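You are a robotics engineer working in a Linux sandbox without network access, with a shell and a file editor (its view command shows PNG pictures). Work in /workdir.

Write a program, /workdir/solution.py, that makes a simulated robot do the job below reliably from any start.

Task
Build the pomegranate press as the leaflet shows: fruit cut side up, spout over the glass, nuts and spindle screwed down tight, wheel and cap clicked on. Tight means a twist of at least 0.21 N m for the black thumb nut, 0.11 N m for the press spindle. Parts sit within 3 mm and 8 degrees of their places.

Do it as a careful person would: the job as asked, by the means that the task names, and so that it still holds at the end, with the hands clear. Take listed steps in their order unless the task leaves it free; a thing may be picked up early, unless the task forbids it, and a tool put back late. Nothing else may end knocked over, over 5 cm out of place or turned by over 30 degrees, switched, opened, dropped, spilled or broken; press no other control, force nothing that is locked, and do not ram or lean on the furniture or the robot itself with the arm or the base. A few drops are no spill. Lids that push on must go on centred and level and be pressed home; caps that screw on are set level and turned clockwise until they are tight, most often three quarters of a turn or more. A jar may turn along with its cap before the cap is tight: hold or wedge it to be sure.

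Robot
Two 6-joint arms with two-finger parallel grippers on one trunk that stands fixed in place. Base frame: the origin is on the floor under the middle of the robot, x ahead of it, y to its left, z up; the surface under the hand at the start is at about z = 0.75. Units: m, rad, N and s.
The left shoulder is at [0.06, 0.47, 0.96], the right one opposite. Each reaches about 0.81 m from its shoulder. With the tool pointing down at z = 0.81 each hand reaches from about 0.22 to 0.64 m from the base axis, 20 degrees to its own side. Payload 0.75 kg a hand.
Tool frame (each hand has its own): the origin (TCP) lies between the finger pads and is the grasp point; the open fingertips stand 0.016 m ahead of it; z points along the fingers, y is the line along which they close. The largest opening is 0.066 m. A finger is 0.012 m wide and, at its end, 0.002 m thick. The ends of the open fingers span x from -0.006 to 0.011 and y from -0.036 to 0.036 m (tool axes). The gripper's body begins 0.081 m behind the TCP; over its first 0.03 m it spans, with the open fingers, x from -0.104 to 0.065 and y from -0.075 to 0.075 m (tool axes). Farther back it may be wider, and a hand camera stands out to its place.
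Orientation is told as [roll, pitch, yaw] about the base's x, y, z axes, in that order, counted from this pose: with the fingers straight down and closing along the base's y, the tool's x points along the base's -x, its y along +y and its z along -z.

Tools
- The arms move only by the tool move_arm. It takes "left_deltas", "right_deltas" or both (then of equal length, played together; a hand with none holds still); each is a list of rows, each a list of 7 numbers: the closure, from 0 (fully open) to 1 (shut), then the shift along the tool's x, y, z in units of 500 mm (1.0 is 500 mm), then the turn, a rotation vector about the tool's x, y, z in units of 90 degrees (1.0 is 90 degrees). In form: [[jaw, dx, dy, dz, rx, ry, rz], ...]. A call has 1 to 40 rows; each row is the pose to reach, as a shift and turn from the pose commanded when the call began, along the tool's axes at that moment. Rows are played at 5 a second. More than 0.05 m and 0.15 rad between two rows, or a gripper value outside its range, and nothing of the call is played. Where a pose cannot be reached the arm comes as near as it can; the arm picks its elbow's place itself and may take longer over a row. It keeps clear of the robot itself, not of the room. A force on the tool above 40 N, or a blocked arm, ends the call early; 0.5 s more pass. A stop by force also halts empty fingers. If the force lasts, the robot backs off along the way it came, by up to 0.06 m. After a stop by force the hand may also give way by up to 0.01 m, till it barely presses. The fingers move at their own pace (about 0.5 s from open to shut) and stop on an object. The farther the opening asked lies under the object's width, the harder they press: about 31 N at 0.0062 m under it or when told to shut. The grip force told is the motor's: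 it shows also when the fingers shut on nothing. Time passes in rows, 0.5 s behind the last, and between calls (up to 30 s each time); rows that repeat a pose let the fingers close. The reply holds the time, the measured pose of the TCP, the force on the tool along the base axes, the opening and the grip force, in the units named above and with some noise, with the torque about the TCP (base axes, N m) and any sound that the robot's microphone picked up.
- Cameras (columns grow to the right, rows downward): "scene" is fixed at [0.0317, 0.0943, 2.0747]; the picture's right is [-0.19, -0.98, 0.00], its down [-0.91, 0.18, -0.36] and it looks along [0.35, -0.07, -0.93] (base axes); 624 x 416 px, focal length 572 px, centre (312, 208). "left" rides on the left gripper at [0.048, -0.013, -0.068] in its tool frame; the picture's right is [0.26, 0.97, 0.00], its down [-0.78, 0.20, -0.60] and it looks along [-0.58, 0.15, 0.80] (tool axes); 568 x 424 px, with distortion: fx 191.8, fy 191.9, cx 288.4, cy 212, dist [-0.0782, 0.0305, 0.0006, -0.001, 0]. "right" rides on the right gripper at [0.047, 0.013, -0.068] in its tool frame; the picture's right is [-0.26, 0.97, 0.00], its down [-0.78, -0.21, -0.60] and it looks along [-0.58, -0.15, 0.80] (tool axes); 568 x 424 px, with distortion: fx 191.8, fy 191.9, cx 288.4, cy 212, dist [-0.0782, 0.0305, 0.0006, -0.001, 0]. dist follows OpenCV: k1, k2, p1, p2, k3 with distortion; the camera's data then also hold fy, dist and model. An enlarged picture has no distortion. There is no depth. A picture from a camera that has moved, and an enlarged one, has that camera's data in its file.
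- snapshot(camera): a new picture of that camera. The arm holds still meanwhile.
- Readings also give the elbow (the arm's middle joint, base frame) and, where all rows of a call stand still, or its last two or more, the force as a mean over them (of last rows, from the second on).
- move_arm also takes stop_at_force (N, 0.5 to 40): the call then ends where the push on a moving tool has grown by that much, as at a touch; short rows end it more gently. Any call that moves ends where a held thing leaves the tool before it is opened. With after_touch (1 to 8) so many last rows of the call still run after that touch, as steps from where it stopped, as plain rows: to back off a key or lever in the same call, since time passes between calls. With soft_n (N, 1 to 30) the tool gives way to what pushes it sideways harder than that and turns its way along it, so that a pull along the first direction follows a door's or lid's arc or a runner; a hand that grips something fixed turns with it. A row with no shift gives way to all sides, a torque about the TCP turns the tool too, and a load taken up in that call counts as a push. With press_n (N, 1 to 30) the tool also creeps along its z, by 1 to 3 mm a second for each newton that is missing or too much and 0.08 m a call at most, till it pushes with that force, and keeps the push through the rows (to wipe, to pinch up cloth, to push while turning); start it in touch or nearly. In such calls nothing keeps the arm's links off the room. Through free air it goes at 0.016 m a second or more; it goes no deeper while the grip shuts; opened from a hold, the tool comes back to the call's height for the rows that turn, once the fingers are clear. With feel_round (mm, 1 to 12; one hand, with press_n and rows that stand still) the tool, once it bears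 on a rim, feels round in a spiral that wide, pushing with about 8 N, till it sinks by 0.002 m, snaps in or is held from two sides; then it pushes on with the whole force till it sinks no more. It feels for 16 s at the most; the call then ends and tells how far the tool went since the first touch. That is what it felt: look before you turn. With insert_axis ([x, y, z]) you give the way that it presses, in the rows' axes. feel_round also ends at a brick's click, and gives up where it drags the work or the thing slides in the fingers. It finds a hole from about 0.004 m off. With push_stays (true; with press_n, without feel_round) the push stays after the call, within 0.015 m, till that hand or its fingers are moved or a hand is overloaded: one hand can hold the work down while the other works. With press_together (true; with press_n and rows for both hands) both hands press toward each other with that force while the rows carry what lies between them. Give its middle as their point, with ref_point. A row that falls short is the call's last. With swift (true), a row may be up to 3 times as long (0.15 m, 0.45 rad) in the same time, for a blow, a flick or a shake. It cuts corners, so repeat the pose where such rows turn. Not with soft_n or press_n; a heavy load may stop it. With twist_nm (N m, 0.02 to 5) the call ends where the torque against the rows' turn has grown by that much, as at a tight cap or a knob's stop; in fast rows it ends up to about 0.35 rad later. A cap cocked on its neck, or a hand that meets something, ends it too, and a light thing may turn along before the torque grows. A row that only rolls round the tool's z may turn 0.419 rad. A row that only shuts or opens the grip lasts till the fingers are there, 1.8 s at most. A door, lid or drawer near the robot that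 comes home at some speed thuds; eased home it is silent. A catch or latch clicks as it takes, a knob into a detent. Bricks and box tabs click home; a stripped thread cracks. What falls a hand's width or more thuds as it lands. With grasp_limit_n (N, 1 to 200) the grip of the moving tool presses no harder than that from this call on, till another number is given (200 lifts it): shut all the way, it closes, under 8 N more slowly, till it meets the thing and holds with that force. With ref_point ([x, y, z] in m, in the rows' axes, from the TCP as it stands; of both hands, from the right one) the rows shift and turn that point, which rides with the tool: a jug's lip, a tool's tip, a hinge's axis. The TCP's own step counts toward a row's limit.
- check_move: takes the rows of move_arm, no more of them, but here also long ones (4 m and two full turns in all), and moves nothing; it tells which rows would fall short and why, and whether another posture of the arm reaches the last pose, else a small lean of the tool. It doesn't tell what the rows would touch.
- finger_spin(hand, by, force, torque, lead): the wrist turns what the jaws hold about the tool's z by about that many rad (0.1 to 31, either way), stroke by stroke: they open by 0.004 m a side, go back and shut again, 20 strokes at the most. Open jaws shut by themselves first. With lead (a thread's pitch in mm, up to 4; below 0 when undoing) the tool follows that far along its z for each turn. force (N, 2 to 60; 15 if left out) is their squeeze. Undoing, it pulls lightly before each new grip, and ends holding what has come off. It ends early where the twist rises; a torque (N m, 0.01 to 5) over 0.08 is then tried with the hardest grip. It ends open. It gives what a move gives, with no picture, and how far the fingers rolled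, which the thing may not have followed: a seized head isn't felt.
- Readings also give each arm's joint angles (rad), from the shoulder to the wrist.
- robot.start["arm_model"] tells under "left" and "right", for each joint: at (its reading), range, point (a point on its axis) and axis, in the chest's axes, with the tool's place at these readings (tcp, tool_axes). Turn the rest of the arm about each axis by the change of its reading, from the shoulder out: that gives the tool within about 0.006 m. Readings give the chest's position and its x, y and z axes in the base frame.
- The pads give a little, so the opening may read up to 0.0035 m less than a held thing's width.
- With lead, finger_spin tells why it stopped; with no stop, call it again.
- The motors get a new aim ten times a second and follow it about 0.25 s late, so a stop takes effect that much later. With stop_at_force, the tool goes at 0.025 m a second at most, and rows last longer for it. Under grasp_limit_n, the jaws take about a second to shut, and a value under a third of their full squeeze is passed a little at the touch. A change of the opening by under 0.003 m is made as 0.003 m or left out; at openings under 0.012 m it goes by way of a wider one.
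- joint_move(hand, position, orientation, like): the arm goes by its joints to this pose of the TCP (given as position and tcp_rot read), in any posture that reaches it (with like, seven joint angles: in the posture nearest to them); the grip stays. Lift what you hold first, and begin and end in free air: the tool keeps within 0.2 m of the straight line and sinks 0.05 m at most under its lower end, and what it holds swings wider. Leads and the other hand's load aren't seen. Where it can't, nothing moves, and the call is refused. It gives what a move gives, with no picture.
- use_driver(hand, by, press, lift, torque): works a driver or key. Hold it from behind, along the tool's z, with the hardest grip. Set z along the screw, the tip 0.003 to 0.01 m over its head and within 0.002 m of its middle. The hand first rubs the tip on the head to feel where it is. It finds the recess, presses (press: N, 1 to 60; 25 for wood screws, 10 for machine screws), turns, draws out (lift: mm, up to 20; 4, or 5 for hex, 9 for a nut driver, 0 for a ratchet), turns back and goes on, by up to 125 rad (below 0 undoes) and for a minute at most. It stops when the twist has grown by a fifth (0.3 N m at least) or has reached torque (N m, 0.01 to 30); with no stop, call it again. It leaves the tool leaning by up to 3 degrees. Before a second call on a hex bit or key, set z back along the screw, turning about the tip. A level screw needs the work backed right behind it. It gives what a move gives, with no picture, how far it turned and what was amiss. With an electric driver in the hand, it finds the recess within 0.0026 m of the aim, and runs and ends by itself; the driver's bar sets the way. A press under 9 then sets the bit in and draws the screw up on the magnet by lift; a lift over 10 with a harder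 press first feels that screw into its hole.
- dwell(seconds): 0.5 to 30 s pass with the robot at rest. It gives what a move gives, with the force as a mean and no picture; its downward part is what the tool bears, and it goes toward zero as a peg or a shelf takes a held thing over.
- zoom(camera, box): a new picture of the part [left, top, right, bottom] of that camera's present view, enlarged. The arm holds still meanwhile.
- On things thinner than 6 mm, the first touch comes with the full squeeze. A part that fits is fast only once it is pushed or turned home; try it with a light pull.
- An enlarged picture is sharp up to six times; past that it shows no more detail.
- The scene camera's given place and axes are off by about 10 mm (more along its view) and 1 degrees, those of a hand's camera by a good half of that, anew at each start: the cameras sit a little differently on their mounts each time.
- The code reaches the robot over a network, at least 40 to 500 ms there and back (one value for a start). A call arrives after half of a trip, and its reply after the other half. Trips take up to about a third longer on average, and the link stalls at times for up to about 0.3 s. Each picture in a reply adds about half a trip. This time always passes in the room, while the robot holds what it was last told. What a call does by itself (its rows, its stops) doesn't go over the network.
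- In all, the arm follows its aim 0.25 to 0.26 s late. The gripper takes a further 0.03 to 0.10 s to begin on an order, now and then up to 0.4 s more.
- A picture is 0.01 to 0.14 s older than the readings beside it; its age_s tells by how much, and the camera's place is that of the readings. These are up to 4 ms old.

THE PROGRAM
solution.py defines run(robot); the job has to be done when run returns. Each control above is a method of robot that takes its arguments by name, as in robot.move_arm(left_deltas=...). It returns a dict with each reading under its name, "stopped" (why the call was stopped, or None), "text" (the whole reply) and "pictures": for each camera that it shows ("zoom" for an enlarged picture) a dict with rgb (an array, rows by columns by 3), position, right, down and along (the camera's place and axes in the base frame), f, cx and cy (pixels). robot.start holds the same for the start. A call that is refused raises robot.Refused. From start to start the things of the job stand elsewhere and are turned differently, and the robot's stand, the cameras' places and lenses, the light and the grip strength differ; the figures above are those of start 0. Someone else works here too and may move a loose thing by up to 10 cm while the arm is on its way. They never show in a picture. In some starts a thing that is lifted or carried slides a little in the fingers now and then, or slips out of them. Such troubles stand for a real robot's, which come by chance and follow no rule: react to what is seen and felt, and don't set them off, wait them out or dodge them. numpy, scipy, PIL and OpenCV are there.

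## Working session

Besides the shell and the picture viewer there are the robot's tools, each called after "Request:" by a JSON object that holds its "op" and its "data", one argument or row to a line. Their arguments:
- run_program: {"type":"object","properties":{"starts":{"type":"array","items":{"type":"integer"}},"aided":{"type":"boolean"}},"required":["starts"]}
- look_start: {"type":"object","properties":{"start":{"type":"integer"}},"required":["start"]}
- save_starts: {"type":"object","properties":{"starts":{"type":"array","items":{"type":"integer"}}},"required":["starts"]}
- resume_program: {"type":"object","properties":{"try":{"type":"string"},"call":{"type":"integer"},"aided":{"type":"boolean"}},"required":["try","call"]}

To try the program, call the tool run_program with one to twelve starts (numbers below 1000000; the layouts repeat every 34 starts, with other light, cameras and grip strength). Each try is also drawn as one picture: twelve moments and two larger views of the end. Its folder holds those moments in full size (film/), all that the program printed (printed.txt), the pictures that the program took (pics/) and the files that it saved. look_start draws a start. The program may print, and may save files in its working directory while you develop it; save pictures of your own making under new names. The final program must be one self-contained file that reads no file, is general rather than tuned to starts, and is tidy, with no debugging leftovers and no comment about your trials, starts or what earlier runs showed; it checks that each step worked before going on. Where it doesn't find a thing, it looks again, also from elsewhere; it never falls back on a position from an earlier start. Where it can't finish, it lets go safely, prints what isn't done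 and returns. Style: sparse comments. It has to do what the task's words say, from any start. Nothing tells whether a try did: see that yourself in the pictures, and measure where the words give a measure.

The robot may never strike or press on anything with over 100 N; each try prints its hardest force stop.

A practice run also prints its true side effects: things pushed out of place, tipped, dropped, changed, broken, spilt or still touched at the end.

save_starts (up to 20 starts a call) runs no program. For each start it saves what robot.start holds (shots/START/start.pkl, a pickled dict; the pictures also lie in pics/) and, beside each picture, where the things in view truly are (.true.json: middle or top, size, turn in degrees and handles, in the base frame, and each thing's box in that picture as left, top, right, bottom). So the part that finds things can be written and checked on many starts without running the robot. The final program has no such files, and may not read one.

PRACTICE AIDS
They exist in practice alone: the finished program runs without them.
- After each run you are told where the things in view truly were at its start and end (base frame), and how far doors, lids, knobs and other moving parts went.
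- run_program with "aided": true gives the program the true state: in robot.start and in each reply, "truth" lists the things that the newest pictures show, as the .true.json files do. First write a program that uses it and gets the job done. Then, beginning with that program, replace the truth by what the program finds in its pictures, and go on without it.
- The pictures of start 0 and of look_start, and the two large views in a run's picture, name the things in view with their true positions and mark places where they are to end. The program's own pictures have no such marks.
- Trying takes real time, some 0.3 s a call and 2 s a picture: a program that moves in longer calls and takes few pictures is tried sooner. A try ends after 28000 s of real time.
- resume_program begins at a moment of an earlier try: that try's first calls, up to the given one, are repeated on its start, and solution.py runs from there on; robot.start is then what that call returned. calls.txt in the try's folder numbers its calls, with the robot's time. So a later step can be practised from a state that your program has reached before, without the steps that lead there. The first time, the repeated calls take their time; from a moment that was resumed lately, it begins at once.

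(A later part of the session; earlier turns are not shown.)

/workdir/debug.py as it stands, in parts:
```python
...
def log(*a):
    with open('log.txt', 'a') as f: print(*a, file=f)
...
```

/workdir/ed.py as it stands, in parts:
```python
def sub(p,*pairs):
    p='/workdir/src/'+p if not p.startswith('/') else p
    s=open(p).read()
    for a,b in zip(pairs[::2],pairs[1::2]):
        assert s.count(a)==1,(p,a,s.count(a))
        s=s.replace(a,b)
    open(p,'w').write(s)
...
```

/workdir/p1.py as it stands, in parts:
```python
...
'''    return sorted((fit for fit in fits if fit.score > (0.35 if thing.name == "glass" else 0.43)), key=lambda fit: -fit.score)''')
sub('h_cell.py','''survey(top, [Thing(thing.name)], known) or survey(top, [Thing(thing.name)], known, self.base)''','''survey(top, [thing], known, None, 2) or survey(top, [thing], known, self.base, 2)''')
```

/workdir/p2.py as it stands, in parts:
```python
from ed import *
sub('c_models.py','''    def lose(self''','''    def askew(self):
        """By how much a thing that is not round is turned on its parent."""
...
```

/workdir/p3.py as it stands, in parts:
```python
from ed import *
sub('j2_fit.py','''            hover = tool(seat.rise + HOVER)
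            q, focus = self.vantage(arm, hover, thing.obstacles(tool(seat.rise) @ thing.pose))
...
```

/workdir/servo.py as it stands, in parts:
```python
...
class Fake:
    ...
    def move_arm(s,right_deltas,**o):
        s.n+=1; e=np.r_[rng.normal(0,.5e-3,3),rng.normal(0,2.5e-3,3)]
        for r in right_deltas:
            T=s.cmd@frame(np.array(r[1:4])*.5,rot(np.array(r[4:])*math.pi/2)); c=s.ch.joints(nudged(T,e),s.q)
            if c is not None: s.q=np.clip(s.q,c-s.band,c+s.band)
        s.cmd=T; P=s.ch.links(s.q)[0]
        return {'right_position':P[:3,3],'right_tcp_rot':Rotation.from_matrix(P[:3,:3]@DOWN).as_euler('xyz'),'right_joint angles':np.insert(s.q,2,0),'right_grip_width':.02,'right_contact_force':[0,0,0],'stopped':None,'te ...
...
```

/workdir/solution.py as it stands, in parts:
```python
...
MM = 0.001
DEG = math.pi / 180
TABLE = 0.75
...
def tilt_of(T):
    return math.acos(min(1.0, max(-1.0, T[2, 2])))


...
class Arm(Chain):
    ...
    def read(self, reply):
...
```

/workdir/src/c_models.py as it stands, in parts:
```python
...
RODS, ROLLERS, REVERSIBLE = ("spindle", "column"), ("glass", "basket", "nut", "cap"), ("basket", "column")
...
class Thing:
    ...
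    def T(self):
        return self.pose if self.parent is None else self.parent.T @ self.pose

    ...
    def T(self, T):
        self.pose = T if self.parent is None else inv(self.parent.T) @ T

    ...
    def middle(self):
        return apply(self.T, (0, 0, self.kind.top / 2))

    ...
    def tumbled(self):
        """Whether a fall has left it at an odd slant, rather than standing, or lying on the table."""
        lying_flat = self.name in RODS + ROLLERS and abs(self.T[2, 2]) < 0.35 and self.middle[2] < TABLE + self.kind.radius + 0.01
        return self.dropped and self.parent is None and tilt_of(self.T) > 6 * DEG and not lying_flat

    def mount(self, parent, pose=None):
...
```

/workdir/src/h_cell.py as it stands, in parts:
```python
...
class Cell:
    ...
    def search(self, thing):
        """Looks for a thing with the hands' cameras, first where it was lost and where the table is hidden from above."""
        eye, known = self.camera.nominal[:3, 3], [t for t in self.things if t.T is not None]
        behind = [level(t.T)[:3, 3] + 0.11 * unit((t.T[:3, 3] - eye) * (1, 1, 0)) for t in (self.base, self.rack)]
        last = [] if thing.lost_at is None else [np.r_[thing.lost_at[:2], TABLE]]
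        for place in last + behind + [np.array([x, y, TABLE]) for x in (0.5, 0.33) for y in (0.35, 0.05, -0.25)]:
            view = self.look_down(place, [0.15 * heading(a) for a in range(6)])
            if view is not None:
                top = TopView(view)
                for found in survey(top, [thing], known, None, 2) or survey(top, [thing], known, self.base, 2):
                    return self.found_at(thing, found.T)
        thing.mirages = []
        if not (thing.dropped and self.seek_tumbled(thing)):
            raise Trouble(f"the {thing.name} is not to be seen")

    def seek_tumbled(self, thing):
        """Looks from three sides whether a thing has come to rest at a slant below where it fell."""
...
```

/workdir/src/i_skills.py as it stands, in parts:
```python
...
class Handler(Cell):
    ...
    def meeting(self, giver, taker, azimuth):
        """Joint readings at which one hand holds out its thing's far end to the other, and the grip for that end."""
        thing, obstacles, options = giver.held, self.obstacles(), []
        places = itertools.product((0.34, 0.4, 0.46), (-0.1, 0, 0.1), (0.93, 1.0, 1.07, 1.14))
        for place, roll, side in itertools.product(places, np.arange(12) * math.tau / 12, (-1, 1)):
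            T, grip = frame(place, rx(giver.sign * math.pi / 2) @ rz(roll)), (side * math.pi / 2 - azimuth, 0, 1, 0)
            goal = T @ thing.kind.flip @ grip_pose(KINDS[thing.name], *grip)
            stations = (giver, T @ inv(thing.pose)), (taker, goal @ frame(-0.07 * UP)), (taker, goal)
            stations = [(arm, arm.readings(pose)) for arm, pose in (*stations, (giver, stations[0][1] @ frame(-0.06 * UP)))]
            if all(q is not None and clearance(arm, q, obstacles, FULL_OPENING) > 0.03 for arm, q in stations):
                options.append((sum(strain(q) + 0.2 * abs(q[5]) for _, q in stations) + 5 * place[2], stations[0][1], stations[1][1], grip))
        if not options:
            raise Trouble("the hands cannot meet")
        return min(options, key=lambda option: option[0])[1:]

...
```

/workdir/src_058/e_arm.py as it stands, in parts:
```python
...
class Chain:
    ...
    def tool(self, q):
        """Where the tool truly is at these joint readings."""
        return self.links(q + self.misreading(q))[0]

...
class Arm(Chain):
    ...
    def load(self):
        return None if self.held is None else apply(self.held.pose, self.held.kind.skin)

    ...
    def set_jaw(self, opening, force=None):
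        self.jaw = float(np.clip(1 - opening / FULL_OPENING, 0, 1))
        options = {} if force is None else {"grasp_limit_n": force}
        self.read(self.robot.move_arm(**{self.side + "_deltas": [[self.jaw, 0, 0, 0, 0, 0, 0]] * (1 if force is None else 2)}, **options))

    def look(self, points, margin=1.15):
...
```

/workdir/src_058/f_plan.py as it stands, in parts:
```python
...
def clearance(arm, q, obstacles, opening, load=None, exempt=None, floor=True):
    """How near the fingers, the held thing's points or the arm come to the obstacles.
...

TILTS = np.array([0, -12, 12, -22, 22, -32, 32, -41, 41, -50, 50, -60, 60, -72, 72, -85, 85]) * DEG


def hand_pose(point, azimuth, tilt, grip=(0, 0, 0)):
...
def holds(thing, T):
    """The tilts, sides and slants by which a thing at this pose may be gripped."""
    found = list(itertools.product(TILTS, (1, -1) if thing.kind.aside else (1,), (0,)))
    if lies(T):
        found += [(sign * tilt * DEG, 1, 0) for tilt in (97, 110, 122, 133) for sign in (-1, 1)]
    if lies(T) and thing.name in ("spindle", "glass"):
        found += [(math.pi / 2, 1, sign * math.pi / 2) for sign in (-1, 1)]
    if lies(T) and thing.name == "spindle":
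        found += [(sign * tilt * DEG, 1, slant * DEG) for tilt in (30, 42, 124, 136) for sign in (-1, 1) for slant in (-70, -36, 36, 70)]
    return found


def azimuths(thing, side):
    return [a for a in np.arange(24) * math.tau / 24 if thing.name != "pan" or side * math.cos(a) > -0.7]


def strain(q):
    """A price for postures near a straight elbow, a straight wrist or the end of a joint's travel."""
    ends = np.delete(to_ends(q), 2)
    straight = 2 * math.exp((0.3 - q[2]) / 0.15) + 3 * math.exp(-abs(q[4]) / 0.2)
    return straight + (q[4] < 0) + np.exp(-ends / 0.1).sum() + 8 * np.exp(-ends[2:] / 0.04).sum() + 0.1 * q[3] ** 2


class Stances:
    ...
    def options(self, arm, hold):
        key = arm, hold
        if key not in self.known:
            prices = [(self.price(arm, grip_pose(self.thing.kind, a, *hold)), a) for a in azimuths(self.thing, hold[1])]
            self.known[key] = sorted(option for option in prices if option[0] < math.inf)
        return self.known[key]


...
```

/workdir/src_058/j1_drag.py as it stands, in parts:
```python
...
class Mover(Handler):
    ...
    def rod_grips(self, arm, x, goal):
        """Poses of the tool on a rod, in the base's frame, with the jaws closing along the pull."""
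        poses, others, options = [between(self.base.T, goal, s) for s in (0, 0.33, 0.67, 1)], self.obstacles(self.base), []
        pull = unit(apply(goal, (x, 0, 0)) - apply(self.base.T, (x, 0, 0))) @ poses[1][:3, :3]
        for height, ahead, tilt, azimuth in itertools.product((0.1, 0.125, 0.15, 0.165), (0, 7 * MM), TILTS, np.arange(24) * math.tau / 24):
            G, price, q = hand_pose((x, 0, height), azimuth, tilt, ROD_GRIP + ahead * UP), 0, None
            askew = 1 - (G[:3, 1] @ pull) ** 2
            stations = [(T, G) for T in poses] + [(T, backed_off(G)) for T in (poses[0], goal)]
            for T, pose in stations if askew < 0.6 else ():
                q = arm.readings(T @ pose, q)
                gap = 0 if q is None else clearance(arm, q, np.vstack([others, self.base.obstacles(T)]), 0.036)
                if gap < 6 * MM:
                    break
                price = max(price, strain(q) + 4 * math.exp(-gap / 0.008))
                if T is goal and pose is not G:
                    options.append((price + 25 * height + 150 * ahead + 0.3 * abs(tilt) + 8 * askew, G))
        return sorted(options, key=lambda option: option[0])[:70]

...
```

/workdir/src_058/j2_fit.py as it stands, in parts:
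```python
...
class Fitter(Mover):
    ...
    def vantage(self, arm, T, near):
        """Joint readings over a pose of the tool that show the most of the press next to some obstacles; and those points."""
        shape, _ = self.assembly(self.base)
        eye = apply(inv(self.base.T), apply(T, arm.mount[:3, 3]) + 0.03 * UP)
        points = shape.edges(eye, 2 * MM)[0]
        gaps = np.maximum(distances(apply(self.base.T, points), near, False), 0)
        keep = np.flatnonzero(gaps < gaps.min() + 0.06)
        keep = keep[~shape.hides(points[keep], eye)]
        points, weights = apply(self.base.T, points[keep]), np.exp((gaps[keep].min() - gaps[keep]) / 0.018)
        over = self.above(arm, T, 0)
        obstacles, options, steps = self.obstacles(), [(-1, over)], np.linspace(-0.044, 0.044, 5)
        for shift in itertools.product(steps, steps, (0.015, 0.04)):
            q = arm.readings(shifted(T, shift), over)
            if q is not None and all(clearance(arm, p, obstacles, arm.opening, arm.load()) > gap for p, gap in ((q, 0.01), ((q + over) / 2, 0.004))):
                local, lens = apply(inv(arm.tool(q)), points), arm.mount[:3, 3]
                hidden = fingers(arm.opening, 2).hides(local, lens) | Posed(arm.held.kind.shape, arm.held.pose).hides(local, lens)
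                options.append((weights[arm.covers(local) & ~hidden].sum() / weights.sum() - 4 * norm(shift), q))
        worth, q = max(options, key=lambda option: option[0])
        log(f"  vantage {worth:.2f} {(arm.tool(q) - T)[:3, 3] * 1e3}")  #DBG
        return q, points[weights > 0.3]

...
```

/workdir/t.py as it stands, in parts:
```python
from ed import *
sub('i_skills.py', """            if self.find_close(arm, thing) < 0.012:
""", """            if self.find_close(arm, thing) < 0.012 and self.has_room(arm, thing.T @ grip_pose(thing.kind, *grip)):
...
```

```bash
cd /workdir && python - <<'E'
from ed import *
sub('c_models.py', '''        lying_flat = self.name in RODS + ROLLERS and abs(self.T[2, 2]) < 0.35 and self.middle[2] < TABLE + self.kind.radius + 0.01
        return self.dropped and self.parent is None and tilt_of(self.T) > 6 * DEG and not lying_flat
''', '''        rolled = self.name in ROLLERS and abs(self.T[2, 2]) < 0.35 and self.middle[2] < TABLE + self.kind.radius + 0.01
        return self.dropped and self.parent is None and tilt_of(self.T) > 6 * DEG and not (rolled or self.name in RODS)
''')
sub('h_cell.py', '''        if not (thing.dropped and self.seek_tumbled(thing)):''', '''        if not (thing.dropped and thing.name not in RODS and self.seek_tumbled(thing)):''')
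E
python build.py final; sed -n 1,24p solution.py; awk 'length>135 {print FILENAME": "FNR": "length}' solution.py; python - <<'E'
import ast,re,collections
src=open('solution.py').read(); tree=ast.parse(src)
words=collections.Counter(re.findall(r'[A-Za-z_]\w*',src))
loads=collections.Counter()
for n in ast.walk(tree):
    if isinstance(n,ast.Name) and isinstance(n.ctx,ast.Load): loads[n.id]+=1
    if isinstance(n,ast.Attribute) and isinstance(n.ctx,ast.Load): loads[n.attr]+=1
for n in ast.walk(tree):
    if isinstance(n,(ast.FunctionDef,ast.ClassDef)) and not loads[n.name] and not n.name.startswith('__'): print('unused def',n.name)
    if isinstance(n,ast.Attribute) and isinstance(n.ctx,ast.Store) and not loads[n.attr]: print('unused attr',n.attr,n.lineno)
    if isinstance(n,(ast.Import,ast.ImportFrom)):
        for a in n.names:
            if not loads[(a.asname or a.name)]: print('unused import',a.name)
    if isinstance(n,ast.FunctionDef):
        L={x.id for x in ast.walk(n) if isinstance(x,ast.Name) and isinstance(x.ctx,ast.Load)}
        for x in ast.walk(n):
            if isinstance(x,ast.Name) and isinstance(x.ctx,ast.Store) and x.id not in L and x.id!='_': print('unused local',n.name,x.id,x.lineno)
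        for a in n.args.args:
            if a.arg not in L and a.arg not in('self','_'): print('unused arg',n.name,a.arg)
for n in tree.body:
    if isinstance(n,ast.Assign):
        for x in ast.walk(n):
            if isinstance(x,ast.Name) and isinstance(x.ctx,ast.Store) and not loads[x.id]: print('unused global',x.id)
import builtins
defined={x.id for x in ast.walk(tree) if isinstance(x,ast.Name) and isinstance(x.ctx,ast.Store)}|{x.name for x in ast.walk(tree) if isinstance(x,(ast.FunctionDef,ast.ClassDef,ast.ExceptHandler))}|{x.arg for x in ast.walk(tree) if isinstance(x,ast.arg)}|{(a.asname or a.name) for x in ast.walk(tree) if isinstance(x,(ast.Import,ast.ImportFrom)) for a in x.names}|set(dir(builtins))
print('undefined',{x.id for x in ast.walk(tree) if isinstance(x,ast.Name)}-defined)
E
```

```text
2927 lines
"""Builds the pomegranate press with two arms, guided by the scene camera and the hand cameras."""
import functools
import itertools
import math

import cv2
import numpy as np
from scipy.ndimage import maximum_filter
from scipy.spatial import ConvexHull
from scipy.spatial.transform import Rotation

MM = 0.001
DEG = math.pi / 180
TABLE = 0.75
UP = np.array([0.0, 0.0, 1.0])
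HANDS = ("left", "right")


class Trouble(Exception):
    """A step did not work out."""


# ---------------------------------------------------------------- poses

solution.py: 1087: 138
solution.py: 1264: 137
solution.py: 2231: 140
solution.py: 2410: 140
solution.py: 2514: 149
unused arg edges eye
unused local vantage worth 2518
unused global _
unused global _
undefined set()
```

```bash
cd /workdir && python - <<'E'
from ed import *
sub('j2_fit.py', '''        worth, q = max(options, key=lambda option: option[0])
        log(f"  vantage {worth:.2f} {(arm.tool(q) - T)[:3, 3] * 1e3}")  #DBG
''', '''        _, q = max(options, key=lambda option: option[0])
        log(f"  vantage {_:.2f} {(arm.tool(q) - T)[:3, 3] * 1e3}")  #DBG
''', '''            if q is not None and all(clearance(arm, p, obstacles, arm.opening, arm.load()) > gap for p, gap in ((q, 0.01), ((q + over) / 2, 0.004))):
''', '''            if q is not None and all(clearance(arm, p, obstacles, arm.opening, arm.load()) > gap
                                     for p, gap in ((q, 0.01), ((q + over) / 2, 0.004))):
''')
sub('e_arm.py', '''        self.read(self.robot.move_arm(**{self.side + "_deltas": [[self.jaw, 0, 0, 0, 0, 0, 0]] * (1 if force is None else 2)}, **options))
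''', '''        rows = [[self.jaw, 0, 0, 0, 0, 0, 0]] * (1 if force is None else 2)
        self.read(self.robot.move_arm(**{self.side + "_deltas": rows}, **options))
''')
sub('i_skills.py', '''                options.append((sum(strain(q) + 0.2 * abs(q[5]) for _, q in stations) + 5 * place[2], stations[0][1], stations[1][1], grip))
''', '''                price = sum(strain(q) + 0.2 * abs(q[5]) for _, q in stations) + 5 * place[2]
                options.append((price, stations[0][1], stations[1][1], grip))
''')
sub('j1_drag.py', '''        for height, ahead, tilt, azimuth in itertools.product((0.1, 0.125, 0.15, 0.165), (0, 7 * MM), TILTS, np.arange(24) * math.tau / 24):
''', '''        for height, ahead, tilt, azimuth in itertools.product((0.1, 0.125, 0.15, 0.165), (0, 7 * MM), TILTS, AZIMUTHS):
''')
sub('f_plan.py', '''-85, 85]) * DEG
''', '''-85, 85]) * DEG
AZIMUTHS = np.arange(24) * math.tau / 24
''', '''[a for a in np.arange(24) * math.tau / 24 if''', '''[a for a in AZIMUTHS if''',
'''        found += [(sign * tilt * DEG, 1, slant * DEG) for tilt in (30, 42, 124, 136) for sign in (-1, 1) for slant in (-70, -36, 36, 70)]
''', '''        found += [(sign * tilt * DEG, 1, slant * DEG)
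                  for tilt in (30, 42, 124, 136) for sign in (-1, 1) for slant in (-70, -36, 36, 70)]
''')
E
python build.py final && python -c "import solution" && rm -rf src_060 && cp -r src src_060 && cp solution.py final_060.py; rm -rf runs/058_*/pics runs/059_*/pics
```

```text
2932 lines
```

Request:
{"op": "run_program", "data": {
  "starts": [148,149,150,151,152,153,154,155,156,157]
}}

```text
start 148: the program ran to its end; ended at 2263 s after 1311 calls; force stops 0; side effects: none; picture: runs/060_start148/film.png
truly, at the start (base frame, m): red press base middle [0.523, 0.142, 0.846], turned -88.0 degrees; small juice glass middle [0.297, 0.441, 0.771], turned 28.0 degrees; small steel strainer middle [0.348, 0.209, 0.761], turned -71.0 degrees; steel juice pan middle [0.527, 0.338, 0.76], turned -63.0 degrees; white drain disc middle [0.382, 0.298, 0.754], turned -105.0 degrees; pomegranate half middle [0.43, 0.522, 0.763], turned 81.0 degrees; perforated press basket middle [0.526, 0.471, 0.775], turned 161.0 degrees; black press plate middle [0.4, 0.435, 0.765], turned 178.0 degrees; red crossbar middle [0.366, -0.074, 0.763], turned -91.0 degrees; press column middle [0.491, -0.005, 0.83], turned -91.0 degrees; brass washer middle [0.437, -0.019, 0.77], turned -91.0 degrees; press column middle [0.49, -0.06, 0.83], turned -91.0 degrees; brass washer middle [0.436, -0.079, 0.77], turned -91.0 degrees; black thumb nut middle [0.323, 0.09, 0.758], turned -10.0 degrees; black thumb nut middle [0.581, -0.133, 0.758], turned 125.0 degrees; press spindle middle [0.439, -0.125, 0.771], turned 43.0 degrees
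truly, at the end (base frame, m): red press base middle [0.309, 0.134, 0.846], turned -86.0 degrees; small juice glass middle [0.254, 0.13, 0.787], turned 33.0 degrees; small steel strainer middle [0.254, 0.13, 0.806], turned -66.0 degrees; steel juice pan middle [0.321, 0.135, 0.832], turned -86.0 degrees; white drain disc middle [0.338, 0.136, 0.83], turned -72.0 degrees; pomegranate half middle [0.337, 0.137, 0.848], turned 68.0 degrees; perforated press basket middle [0.337, 0.136, 0.851], turned 164.0 degrees; black press plate middle [0.338, 0.136, 0.877], turned -176.0 degrees; red crossbar middle [0.337, 0.136, 0.919], turned -85.0 degrees; press column middle [0.332, 0.208, 0.836], turned -106.0 degrees; brass washer middle [0.332, 0.208, 0.922], turned -107.0 degrees; press column middle [0.343, 0.065, 0.836], turned -85.0 degrees; brass washer middle [0.343, 0.065, 0.922], turned -108.0 degrees; black thumb nut middle [0.332, 0.208, 0.932], turned -48.0 degrees; black thumb nut middle [0.343, 0.064, 0.932], turned 149.0 degrees; press spindle middle [0.337, 0.136, 0.926], turned 151.0 degrees
The press is built.

start 149: the program ran to its end; ended at 2428 s after 1412 calls; force stops 0; side effects: none; picture: runs/060_start149/film.png
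truly, at the start (base frame, m): red press base middle [0.452, 0.081, 0.846], turned -90.0 degrees; small juice glass middle [0.473, 0.275, 0.771], turned -135.0 degrees; small steel strainer middle [0.287, 0.13, 0.761], turned -162.0 degrees; steel juice pan middle [0.63, 0.401, 0.76], turned 76.0 degrees; white drain disc middle [0.322, 0.261, 0.754], turned 133.0 degrees; pomegranate half middle [0.336, 0.354, 0.763], turned 160.0 degrees; perforated press basket middle [0.405, 0.466, 0.775], turned -2.0 degrees; black press plate middle [0.479, 0.369, 0.765], turned -122.0 degrees; red crossbar middle [0.394, -0.135, 0.763], turned -95.0 degrees; press column middle [0.524, -0.066, 0.83], turned -92.0 degrees; brass washer middle [0.471, -0.079, 0.77], turned -92.0 degrees; press column middle [0.523, -0.121, 0.83], turned -92.0 degrees; brass washer middle [0.469, -0.139, 0.77], turned -92.0 degrees; black thumb nut middle [0.28, 0.063, 0.758], turned -102.0 degrees; black thumb nut middle [0.284, -0.043, 0.758], turned 58.0 degrees; press spindle middle [0.608, 0.013, 0.762], turned 64.0 degrees
truly, at the end (base frame, m): red press base middle [0.306, 0.083, 0.846], turned -91.0 degrees; small juice glass middle [0.252, 0.084, 0.787], turned -151.0 degrees; small steel strainer middle [0.252, 0.085, 0.806], turned -162.0 degrees; steel juice pan middle [0.319, 0.083, 0.832], turned -92.0 degrees; white drain disc middle [0.336, 0.082, 0.83], turned 133.0 degrees; pomegranate half middle [0.335, 0.082, 0.848], turned 160.0 degrees; perforated press basket middle [0.334, 0.082, 0.851], turned -2.0 degrees; black press plate middle [0.335, 0.082, 0.877], turned -122.0 degrees; red crossbar middle [0.334, 0.083, 0.919], turned -91.0 degrees; press column middle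 [0.337, 0.155, 0.836], turned -36.0 degrees; brass washer middle [0.337, 0.154, 0.922], turned -128.0 degrees; press column middle [0.333, 0.01, 0.836], turned -103.0 degrees; brass washer middle [0.334, 0.011, 0.922], turned -91.0 degrees; black thumb nut middle [0.336, 0.155, 0.932], turned -115.0 degrees; black thumb nut middle [0.333, 0.011, 0.932], turned 45.0 degrees; black hand wheel middle [0.334, 0.083, 0.959], turned 172.0 degrees
The press is built.

start 150: the program ran to its end; ended at 2185 s after 1472 calls; force stops 0; side effects: none; picture: runs/060_start150/film.png
truly, at the start (base frame, m): red press base middle [0.536, -0.003, 0.846], turned -95.0 degrees; small juice glass middle [0.381, 0.086, 0.771], turned -56.0 degrees; small steel strainer middle [0.342, -0.023, 0.761], turned 73.0 degrees; steel juice pan middle [0.543, 0.205, 0.76], turned -82.0 degrees; white drain disc middle [0.313, 0.176, 0.754], turned 91.0 degrees; pomegranate half middle [0.328, 0.357, 0.763], turned -114.0 degrees; perforated press basket middle [0.601, 0.342, 0.775], turned -169.0 degrees; black press plate middle [0.502, 0.357, 0.765], turned 13.0 degrees; red crossbar middle [0.418, -0.233, 0.763], turned -90.0 degrees; press column middle [0.536, -0.181, 0.83], turned -92.0 degrees; brass washer middle [0.483, -0.194, 0.77], turned -92.0 degrees; press column middle [0.534, -0.236, 0.83], turned -92.0 degrees; brass washer middle [0.481, -0.254, 0.77], turned -92.0 degrees; black thumb nut middle [0.358, -0.193, 0.758], turned 116.0 degrees; black thumb nut middle [0.299, -0.203, 0.758], turned 178.0 degrees; press spindle middle [0.65, -0.168, 0.762], turned 142.0 degrees
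truly, at the end (base frame, m): red press base middle [0.349, 0.044, 0.846], turned -93.0 degrees; small juice glass middle [0.295, 0.046, 0.787], turned -136.0 degrees; small steel strainer middle [0.295, 0.047, 0.806], turned 69.0 degrees; steel juice pan middle [0.36, 0.042, 0.832], turned -90.0 degrees; white drain disc middle [0.378, 0.043, 0.83], turned 43.0 degrees; pomegranate half middle [0.378, 0.042, 0.848], turned -122.0 degrees; perforated press basket middle [0.378, 0.042, 0.851], turned -171.0 degrees; black press plate middle [0.378, 0.042, 0.877], turned 10.0 degrees; red crossbar middle [0.378, 0.042, 0.919], turned -93.0 degrees; press column middle [0.375, -0.029, 0.836], turned -62.0 degrees; brass washer middle [0.375, -0.029, 0.922], turned -93.0 degrees; press column middle [0.381, 0.114, 0.836], turned -153.0 degrees; brass washer middle [0.382, 0.114, 0.922], turned -114.0 degrees; black thumb nut middle [0.381, 0.114, 0.932], turned -3.0 degrees; black thumb nut middle [0.375, -0.03, 0.932], turned 164.0 degrees; black hand wheel middle [0.378, 0.042, 0.959], turned -144.0 degrees
Setback with the spindle: the spindle has left the fingers
The press is built.

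start 151: the program ran to its end; ended at 2369 s after 1273 calls; force stops 0; side effects: none; picture: runs/060_start151/film.png
truly, at the start (base frame, m): red press base middle [0.501, 0.2, 0.846], turned -90.0 degrees; small juice glass middle [0.66, 0.318, 0.771], turned -62.0 degrees; small steel strainer middle [0.649, 0.202, 0.761], turned -77.0 degrees; steel juice pan middle [0.509, 0.408, 0.76], turned 77.0 degrees; white drain disc middle [0.335, 0.138, 0.754], turned -59.0 degrees; pomegranate half middle [0.398, 0.54, 0.763], turned 126.0 degrees; perforated press basket middle [0.644, 0.405, 0.775], turned -165.0 degrees; black press plate middle [0.325, 0.401, 0.765], turned 2.0 degrees; red crossbar middle [0.41, -0.035, 0.763], turned -90.0 degrees; press column middle [0.525, 0.042, 0.83], turned -84.0 degrees; brass washer middle [0.474, 0.022, 0.77], turned -84.0 degrees; press column middle [0.531, -0.013, 0.83], turned -84.0 degrees; brass washer middle [0.48, -0.038, 0.77], turned -84.0 degrees; black thumb nut middle [0.298, 0.064, 0.758], turned -4.0 degrees; black thumb nut middle [0.642, 0.072, 0.758], turned 85.0 degrees; press spindle middle [0.573, -0.042, 0.762], turned 105.0 degrees
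truly, at the end (base frame, m): red press base middle [0.358, 0.215, 0.846], turned -86.0 degrees; small juice glass middle [0.304, 0.211, 0.787], turned -58.0 degrees; small steel strainer middle [0.303, 0.212, 0.806], turned -43.0 degrees; steel juice pan middle [0.37, 0.216, 0.832], turned -86.0 degrees; white drain disc middle [0.388, 0.218, 0.83], turned -95.0 degrees; pomegranate half middle [0.387, 0.217, 0.848], turned 127.0 degrees; perforated press basket middle [0.387, 0.217, 0.851], turned -161.0 degrees; black press plate middle [0.388, 0.217, 0.877], turned -6.0 degrees; red crossbar middle [0.387, 0.216, 0.919], turned -87.0 degrees; brass washer middle [0.383, 0.289, 0.922], turned -86.0 degrees; black thumb nut middle [0.382, 0.289, 0.932], turned 3.0 degrees; black thumb nut middle [0.391, 0.145, 0.932], turned 135.0 degrees; black hand wheel middle [0.387, 0.216, 0.959], turned 62.0 degrees; red centre cap middle [0.387, 0.216, 0.97], turned -172.0 degrees
Setback with the plate: the plate is not where it was
The press is built.

start 152: the program ran to its end; ended at 2205 s after 1367 calls; force stops 0; side effects: none; picture: runs/060_start152/film.png
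truly, at the start (base frame, m): red press base middle [0.476, 0.003, 0.846], turned -90.0 degrees; small juice glass middle [0.494, 0.382, 0.771], turned -78.0 degrees; small steel strainer middle [0.628, -0.03, 0.761], turned 84.0 degrees; steel juice pan middle [0.599, 0.176, 0.76], turned -106.0 degrees; white drain disc middle [0.348, 0.354, 0.754], turned 176.0 degrees; pomegranate half middle [0.36, 0.194, 0.763], turned -172.0 degrees; perforated press basket middle [0.621, 0.307, 0.775], turned -138.0 degrees; black press plate middle [0.324, 0.071, 0.765], turned 18.0 degrees; red crossbar middle [0.376, -0.201, 0.763], turned -82.0 degrees; press column middle [0.545, -0.16, 0.83], turned -90.0 degrees; brass washer middle [0.492, -0.175, 0.77], turned -90.0 degrees; press column middle [0.545, -0.215, 0.83], turned -90.0 degrees; brass washer middle [0.492, -0.235, 0.77], turned -90.0 degrees; black thumb nut middle [0.31, -0.097, 0.758], turned -178.0 degrees; black thumb nut middle [0.648, -0.283, 0.758], turned -92.0 degrees; press spindle middle [0.507, -0.348, 0.764], turned -123.0 degrees
truly, at the end (base frame, m): red press base middle [0.348, 0.048, 0.846], turned -88.0 degrees; small juice glass middle [0.293, 0.046, 0.787], turned -76.0 degrees; small steel strainer middle [0.294, 0.046, 0.806], turned 86.0 degrees; steel juice pan middle [0.36, 0.047, 0.832], turned -88.0 degrees; white drain disc middle [0.377, 0.048, 0.83], turned 177.0 degrees; pomegranate half middle [0.377, 0.048, 0.848], turned -139.0 degrees; perforated press basket middle [0.377, 0.049, 0.851], turned -135.0 degrees; black press plate middle [0.376, 0.048, 0.877], turned 19.0 degrees; red crossbar middle [0.377, 0.049, 0.919], turned 92.0 degrees; brass washer middle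 [0.378, -0.023, 0.922], turned -88.0 degrees; press column middle [0.374, 0.121, 0.836], turned -133.0 degrees; brass washer middle [0.374, 0.121, 0.922], turned -123.0 degrees; black thumb nut middle [0.374, 0.12, 0.932], turned -175.0 degrees; black thumb nut middle [0.379, -0.023, 0.932], turned -86.0 degrees; press spindle middle [0.377, 0.049, 0.926], turned -172.0 degrees; black hand wheel middle [0.377, 0.049, 0.959], turned 35.0 degrees
The press is built.

start 153: the program ran to its end; ended at 2310 s after 1427 calls; force stops 0; side effects: none; picture: runs/060_start153/film.png
truly, at the start (base frame, m): red press base middle [0.528, -0.023, 0.846], turned 90.0 degrees; small juice glass middle [0.344, 0.19, 0.771], turned 27.0 degrees; small steel strainer middle [0.302, -0.056, 0.761], turned 179.0 degrees; steel juice pan middle [0.617, 0.201, 0.76], turned 90.0 degrees; white drain disc middle [0.455, 0.209, 0.754], turned 53.0 degrees; pomegranate half middle [0.351, 0.278, 0.763], turned 129.0 degrees; perforated press basket middle [0.692, 0.355, 0.775], turned 108.0 degrees; black press plate middle [0.462, 0.353, 0.765], turned 178.0 degrees; red crossbar middle [0.427, -0.241, 0.763], turned -90.0 degrees; press column middle [0.562, -0.175, 0.83], turned -79.0 degrees; brass washer middle [0.513, -0.2, 0.77], turned -79.0 degrees; press column middle [0.573, -0.229, 0.83], turned -79.0 degrees; brass washer middle [0.525, -0.259, 0.77], turned -79.0 degrees; black thumb nut middle [0.331, -0.36, 0.758], turned 28.0 degrees; black thumb nut middle [0.325, -0.164, 0.758], turned -109.0 degrees; press spindle middle [0.634, -0.252, 0.761], turned 6.0 degrees
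truly, at the end (base frame, m): red press base middle [0.368, 0.035, 0.846], turned 88.0 degrees; small juice glass middle [0.423, 0.034, 0.787], turned -19.0 degrees; small steel strainer middle [0.423, 0.035, 0.806], turned 58.0 degrees; steel juice pan middle [0.357, 0.036, 0.832], turned 88.0 degrees; white drain disc middle [0.34, 0.037, 0.83], turned 50.0 degrees; pomegranate half middle [0.34, 0.037, 0.848], turned 125.0 degrees; perforated press basket middle [0.341, 0.036, 0.851], turned 122.0 degrees; black press plate middle [0.34, 0.037, 0.877], turned 177.0 degrees; red crossbar middle [0.34, 0.036, 0.919], turned 89.0 degrees; press column middle [0.343, 0.108, 0.836], turned -115.0 degrees; brass washer middle [0.343, 0.108, 0.922], turned -91.0 degrees; press column middle [0.338, -0.036, 0.836], turned -70.0 degrees; brass washer middle [0.338, -0.035, 0.922], turned -66.0 degrees; black thumb nut middle [0.342, 0.108, 0.932], turned -26.0 degrees; black thumb nut middle [0.338, -0.036, 0.932], turned -108.0 degrees; black hand wheel middle [0.34, 0.036, 0.959], turned 17.0 degrees
Setback with the crossbar: the crossbar has left the fingers
Setback with the spindle: the spindle has left the fingers
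The press is built.

start 154: the program ran to its end; ended at 2083 s after 1356 calls; force stops 0; side effects: none; picture: runs/060_start154/film.png
truly, at the start (base frame, m): red press base middle [0.502, 0.0, 0.846], turned -90.0 degrees; small juice glass middle [0.325, 0.093, 0.771], turned -108.0 degrees; small steel strainer middle [0.324, -0.015, 0.761], turned 43.0 degrees; steel juice pan middle [0.571, 0.173, 0.76], turned 80.0 degrees; white drain disc middle [0.332, 0.285, 0.754], turned -9.0 degrees; pomegranate half middle [0.581, 0.302, 0.763], turned -86.0 degrees; perforated press basket middle [0.71, 0.298, 0.775], turned 175.0 degrees; black press plate middle [0.638, -0.055, 0.765], turned -15.0 degrees; red crossbar middle [0.426, -0.211, 0.763], turned -89.0 degrees; press column middle [0.557, -0.161, 0.83], turned -92.0 degrees; brass washer middle [0.503, -0.174, 0.77], turned -92.0 degrees; press column middle [0.555, -0.216, 0.83], turned -92.0 degrees; brass washer middle [0.501, -0.234, 0.77], turned -92.0 degrees; black thumb nut middle [0.303, -0.112, 0.758], turned 86.0 degrees; black thumb nut middle [0.631, -0.151, 0.758], turned 147.0 degrees; press spindle middle [0.605, -0.268, 0.762], turned 54.0 degrees
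truly, at the end (base frame, m): red press base middle [0.347, 0.03, 0.846], turned -91.0 degrees; small juice glass middle [0.293, 0.031, 0.787], turned -44.0 degrees; small steel strainer middle [0.293, 0.032, 0.806], turned 42.0 degrees; steel juice pan middle [0.359, 0.03, 0.832], turned -91.0 degrees; white drain disc middle [0.376, 0.031, 0.83], turned -10.0 degrees; pomegranate half middle [0.375, 0.03, 0.848], turned -95.0 degrees; perforated press basket middle [0.376, 0.031, 0.851], turned -166.0 degrees; black press plate middle [0.375, 0.031, 0.877], turned -31.0 degrees; red crossbar middle [0.376, 0.03, 0.919], turned -91.0 degrees; press column middle [0.375, -0.043, 0.836], turned -74.0 degrees; brass washer middle [0.375, -0.042, 0.922], turned -91.0 degrees; press column middle [0.378, 0.102, 0.836], turned -137.0 degrees; brass washer middle [0.378, 0.102, 0.922], turned -115.0 degrees; black thumb nut middle [0.377, 0.102, 0.932], turned 42.0 degrees; black thumb nut middle [0.375, -0.042, 0.932], turned 77.0 degrees; black hand wheel middle [0.376, 0.03, 0.959], turned 11.0 degrees
The press is built.

start 155: the program ran to its end; ended at 2297 s after 1233 calls; force stops 0; side effects: none; picture: runs/060_start155/film.png
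truly, at the start (base frame, m): red press base middle [0.5, -0.007, 0.846], turned -96.0 degrees; small juice glass middle [0.33, 0.056, 0.771], turned 84.0 degrees; small steel strainer middle [0.598, 0.178, 0.761], turned 16.0 degrees; steel juice pan middle [0.467, 0.175, 0.76], turned -88.0 degrees; white drain disc middle [0.33, 0.157, 0.754], turned -152.0 degrees; pomegranate half middle [0.332, 0.243, 0.763], turned 97.0 degrees; perforated press basket middle [0.632, 0.339, 0.775], turned 116.0 degrees; black press plate middle [0.48, 0.324, 0.765], turned -140.0 degrees; red crossbar middle [0.427, -0.22, 0.763], turned -88.0 degrees; press column middle [0.546, -0.165, 0.83], turned -76.0 degrees; brass washer middle [0.498, -0.192, 0.77], turned -76.0 degrees; press column middle [0.559, -0.218, 0.83], turned -76.0 degrees; brass washer middle [0.512, -0.25, 0.77], turned -76.0 degrees; black thumb nut middle [0.335, -0.006, 0.758], turned 104.0 degrees; black thumb nut middle [0.338, -0.064, 0.758], turned 97.0 degrees; press spindle middle [0.637, -0.001, 0.762], turned 80.0 degrees
truly, at the end (base frame, m): red press base middle [0.344, 0.036, 0.846], turned -89.0 degrees; small juice glass middle [0.29, 0.036, 0.787], turned 69.0 degrees; small steel strainer middle [0.29, 0.036, 0.806], turned 16.0 degrees; steel juice pan middle [0.356, 0.036, 0.832], turned -89.0 degrees; white drain disc middle [0.373, 0.036, 0.83], turned -137.0 degrees; pomegranate half middle [0.374, 0.036, 0.848], turned 99.0 degrees; perforated press basket middle [0.374, 0.036, 0.851], turned 117.0 degrees; black press plate middle [0.374, 0.037, 0.877], turned -140.0 degrees; red crossbar middle [0.372, 0.036, 0.919], turned 91.0 degrees; press column middle [0.374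, -0.035, 0.836], turned -38.0 degrees; press column middle [0.372, 0.109, 0.836], turned -114.0 degrees; brass washer middle [0.372, 0.109, 0.922], turned -89.0 degrees; black thumb nut middle [0.373, -0.035, 0.932], turned 93.0 degrees; black thumb nut middle [0.372, 0.109, 0.932], turned 53.0 degrees; black hand wheel middle [0.372, 0.036, 0.959], turned -167.0 degrees; red centre cap middle [0.372, 0.036, 0.97], turned 147.0 degrees
The press is built.

start 156: the program ran to its end; ended at 2554 s after 1205 calls; force stops 0; side effects: none; picture: runs/060_start156/film.png
truly, at the start (base frame, m): red press base middle [0.58, 0.104, 0.846], turned -4.0 degrees; small juice glass middle [0.308, 0.231, 0.771], turned 61.0 degrees; small steel strainer middle [0.338, -0.245, 0.761], turned 120.0 degrees; steel juice pan middle [0.621, 0.29, 0.76], turned -67.0 degrees; white drain disc middle [0.397, 0.232, 0.754], turned -134.0 degrees; pomegranate half middle [0.316, 0.369, 0.763], turned 108.0 degrees; perforated press basket middle [0.618, 0.424, 0.775], turned 29.0 degrees; black press plate middle [0.468, 0.441, 0.765], turned 116.0 degrees; red crossbar middle [0.411, -0.129, 0.763], turned -91.0 degrees; press column middle [0.581, -0.047, 0.83], turned -101.0 degrees; brass washer middle [0.526, -0.051, 0.77], turned -101.0 degrees; press column middle [0.57, -0.101, 0.83], turned -101.0 degrees; brass washer middle [0.515, -0.11, 0.77], turned -101.0 degrees; black thumb nut middle [0.298, 0.157, 0.758], turned 63.0 degrees; black thumb nut middle [0.318, -0.035, 0.758], turned 123.0 degrees; press spindle middle [0.321, -0.174, 0.762], turned 12.0 degrees
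truly, at the end (base frame, m): red press base middle [0.367, 0.09, 0.846], turned 8.0 degrees; small juice glass middle [0.375, 0.035, 0.787], turned 70.0 degrees; small steel strainer middle [0.375, 0.036, 0.806], turned 67.0 degrees; steel juice pan middle [0.366, 0.101, 0.832], turned 8.0 degrees; white drain disc middle [0.363, 0.118, 0.83], turned -125.0 degrees; pomegranate half middle [0.365, 0.118, 0.848], turned 117.0 degrees; perforated press basket middle [0.363, 0.119, 0.851], turned 37.0 degrees; black press plate middle [0.363, 0.12, 0.877], turned 124.0 degrees; red crossbar middle [0.364, 0.117, 0.919], turned 8.0 degrees; press column middle [0.434, 0.128, 0.836], turned -157.0 degrees; brass washer middle [0.434, 0.128, 0.922], turned -16.0 degrees; press column middle [0.292, 0.107, 0.836], turned -75.0 degrees; black thumb nut middle [0.292, 0.107, 0.932], turned 47.0 degrees; black thumb nut middle [0.434, 0.128, 0.932], turned 119.0 degrees; press spindle middle [0.364, 0.117, 0.926], turned -77.0 degrees; black hand wheel middle [0.364, 0.117, 0.959], turned -14.0 degrees
The press is built.

start 157: the program ran to its end; ended at 2655 s after 1257 calls; force stops 0; side effects: none; picture: runs/060_start157/film.png
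truly, at the start (base frame, m): red press base middle [0.558, 0.041, 0.846], turned -97.0 degrees; small juice glass middle [0.365, 0.38, 0.771], turned -28.0 degrees; small steel strainer middle [0.328, 0.176, 0.761], turned 106.0 degrees; steel juice pan middle [0.594, 0.235, 0.76], turned 94.0 degrees; white drain disc middle [0.599, 0.35, 0.754], turned -167.0 degrees; pomegranate half middle [0.414, 0.204, 0.763], turned -106.0 degrees; perforated press basket middle [0.69, 0.379, 0.775], turned 168.0 degrees; black press plate middle [0.318, 0.281, 0.765], turned -125.0 degrees; red crossbar middle [0.421, -0.198, 0.763], turned -95.0 degrees; press column middle [0.568, -0.132, 0.83], turned -87.0 degrees; brass washer middle [0.516, -0.15, 0.77], turned -87.0 degrees; press column middle [0.571, -0.187, 0.83], turned -87.0 degrees; brass washer middle [0.519, -0.21, 0.77], turned -87.0 degrees; black thumb nut middle [0.331, -0.164, 0.758], turned 177.0 degrees; black thumb nut middle [0.414, 0.069, 0.758], turned 15.0 degrees; press spindle middle [0.579, -0.237, 0.771], turned 119.0 degrees
truly, at the end (base frame, m): red press base middle [0.346, 0.041, 0.846], turned -94.0 degrees; small juice glass middle [0.292, 0.044, 0.787], turned -30.0 degrees; small steel strainer middle [0.292, 0.044, 0.806], turned 93.0 degrees; steel juice pan middle [0.358, 0.04, 0.832], turned -94.0 degrees; white drain disc middle [0.375, 0.038, 0.83], turned 175.0 degrees; pomegranate half middle [0.374, 0.038, 0.848], turned -93.0 degrees; perforated press basket middle [0.375, 0.038, 0.851], turned 165.0 degrees; black press plate middle [0.375, 0.039, 0.877], turned -128.0 degrees; red crossbar middle [0.375, 0.039, 0.919], turned -94.0 degrees; press column middle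 [0.37, -0.033, 0.836], turned -71.0 degrees; brass washer middle [0.37, -0.032, 0.922], turned -72.0 degrees; press column middle [0.379, 0.111, 0.836], turned -118.0 degrees; brass washer middle [0.38, 0.111, 0.922], turned -116.0 degrees; black thumb nut middle [0.37, -0.033, 0.932], turned 162.0 degrees; black thumb nut middle [0.379, 0.111, 0.932], turned 0.0 degrees; press spindle middle [0.375, 0.039, 0.926], turned 144.0 degrees
Setback with the disc: the disc is not where it was
The press is built.
```

```bash
cd /workdir; export OMP_NUM_THREADS=1; cat ends.py; python ends.py 060; cmp solution.py runs/060_start157/solution.py && echo same; ls runs/060_start148/film | tail -4; ls runs/060_start148/pics | tail -6; tail -12 runs/060_start148/calls.txt
```

```text
import sys,glob,numpy as np,cv2
from PIL import Image, ImageDraw
ims=[]
for d in sorted(glob.glob(f'/workdir/runs/{sys.argv[1]}_*')):
    f=sorted(glob.glob(d+'/film/*.png'))[-1]
    a=np.array(Image.open(f).convert('RGB')).astype(float)
    red=((a[...,0]>1.9*a[...,1])&(a[...,0]>1.7*a[...,2])&(a[...,0]>50)).astype(np.float32)
    b=cv2.blur(red,(61,61)); y,x=np.unravel_index(b.argmax(),b.shape)
    r=int(max(45,1.6*np.sqrt(b.max()*61*61)))
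    im=Image.open(f).convert('RGB').crop((x-r,y-r-r//4,x+r,y+r-r//4)).resize((300,300),Image.LANCZOS)
    ImageDraw.Draw(im).text((4,4),d.split('start')[1],fill=(255,255,0)); ims.append(im)
M=Image.new('RGB',(1500 if len(ims)<=10 else 1200,300*((len(ims)+4)//5)))
c=M.width//300
for k,i in enumerate(ims): M.paste(i,(k%c*300,k//c*300))
M.save('/workdir/v/ends.png')
same
08_1286s.png
09_1588s.png
10_1856s.png
11_2263s.png
993_zoom.json
993_zoom.png
994_zoom.json
994_zoom.png
997_zoom.json
997_zoom.png
1300 2239.8 s move_arm
1301 2241.5 s move_arm
1302 2242.6 s move_arm
1303 2243.7 s move_arm
1304 2244.9 s move_arm
1305 2246.6 s move_arm
1306 2248.1 s move_arm
1307 2248.3 s zoom
1308 2248.6 s zoom
1309 2256.9 s move_arm
1310 2261.6 s move_arm
1311 2262.9 s move_arm
```

View /workdir/v/ends.png

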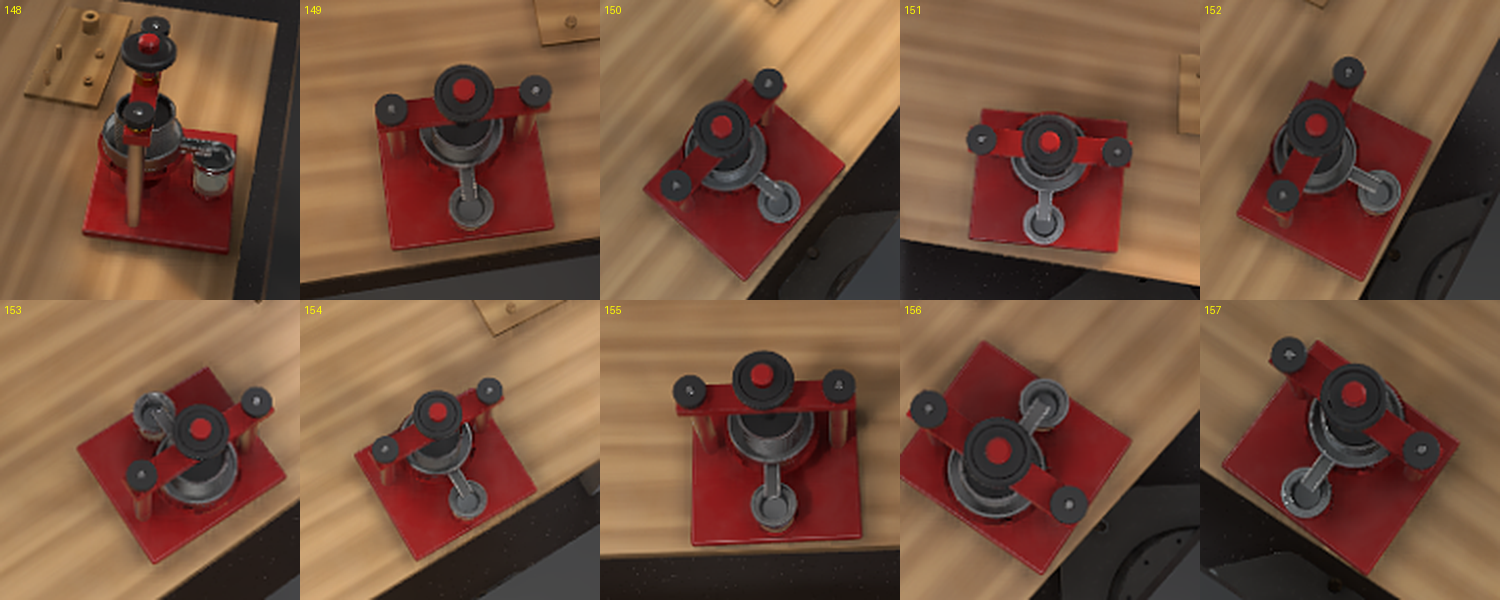

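```bash
cd /workdir && rm -rf runs/060_*/pics && cmp solution.py final_060.py
```

```text
(no output)
```

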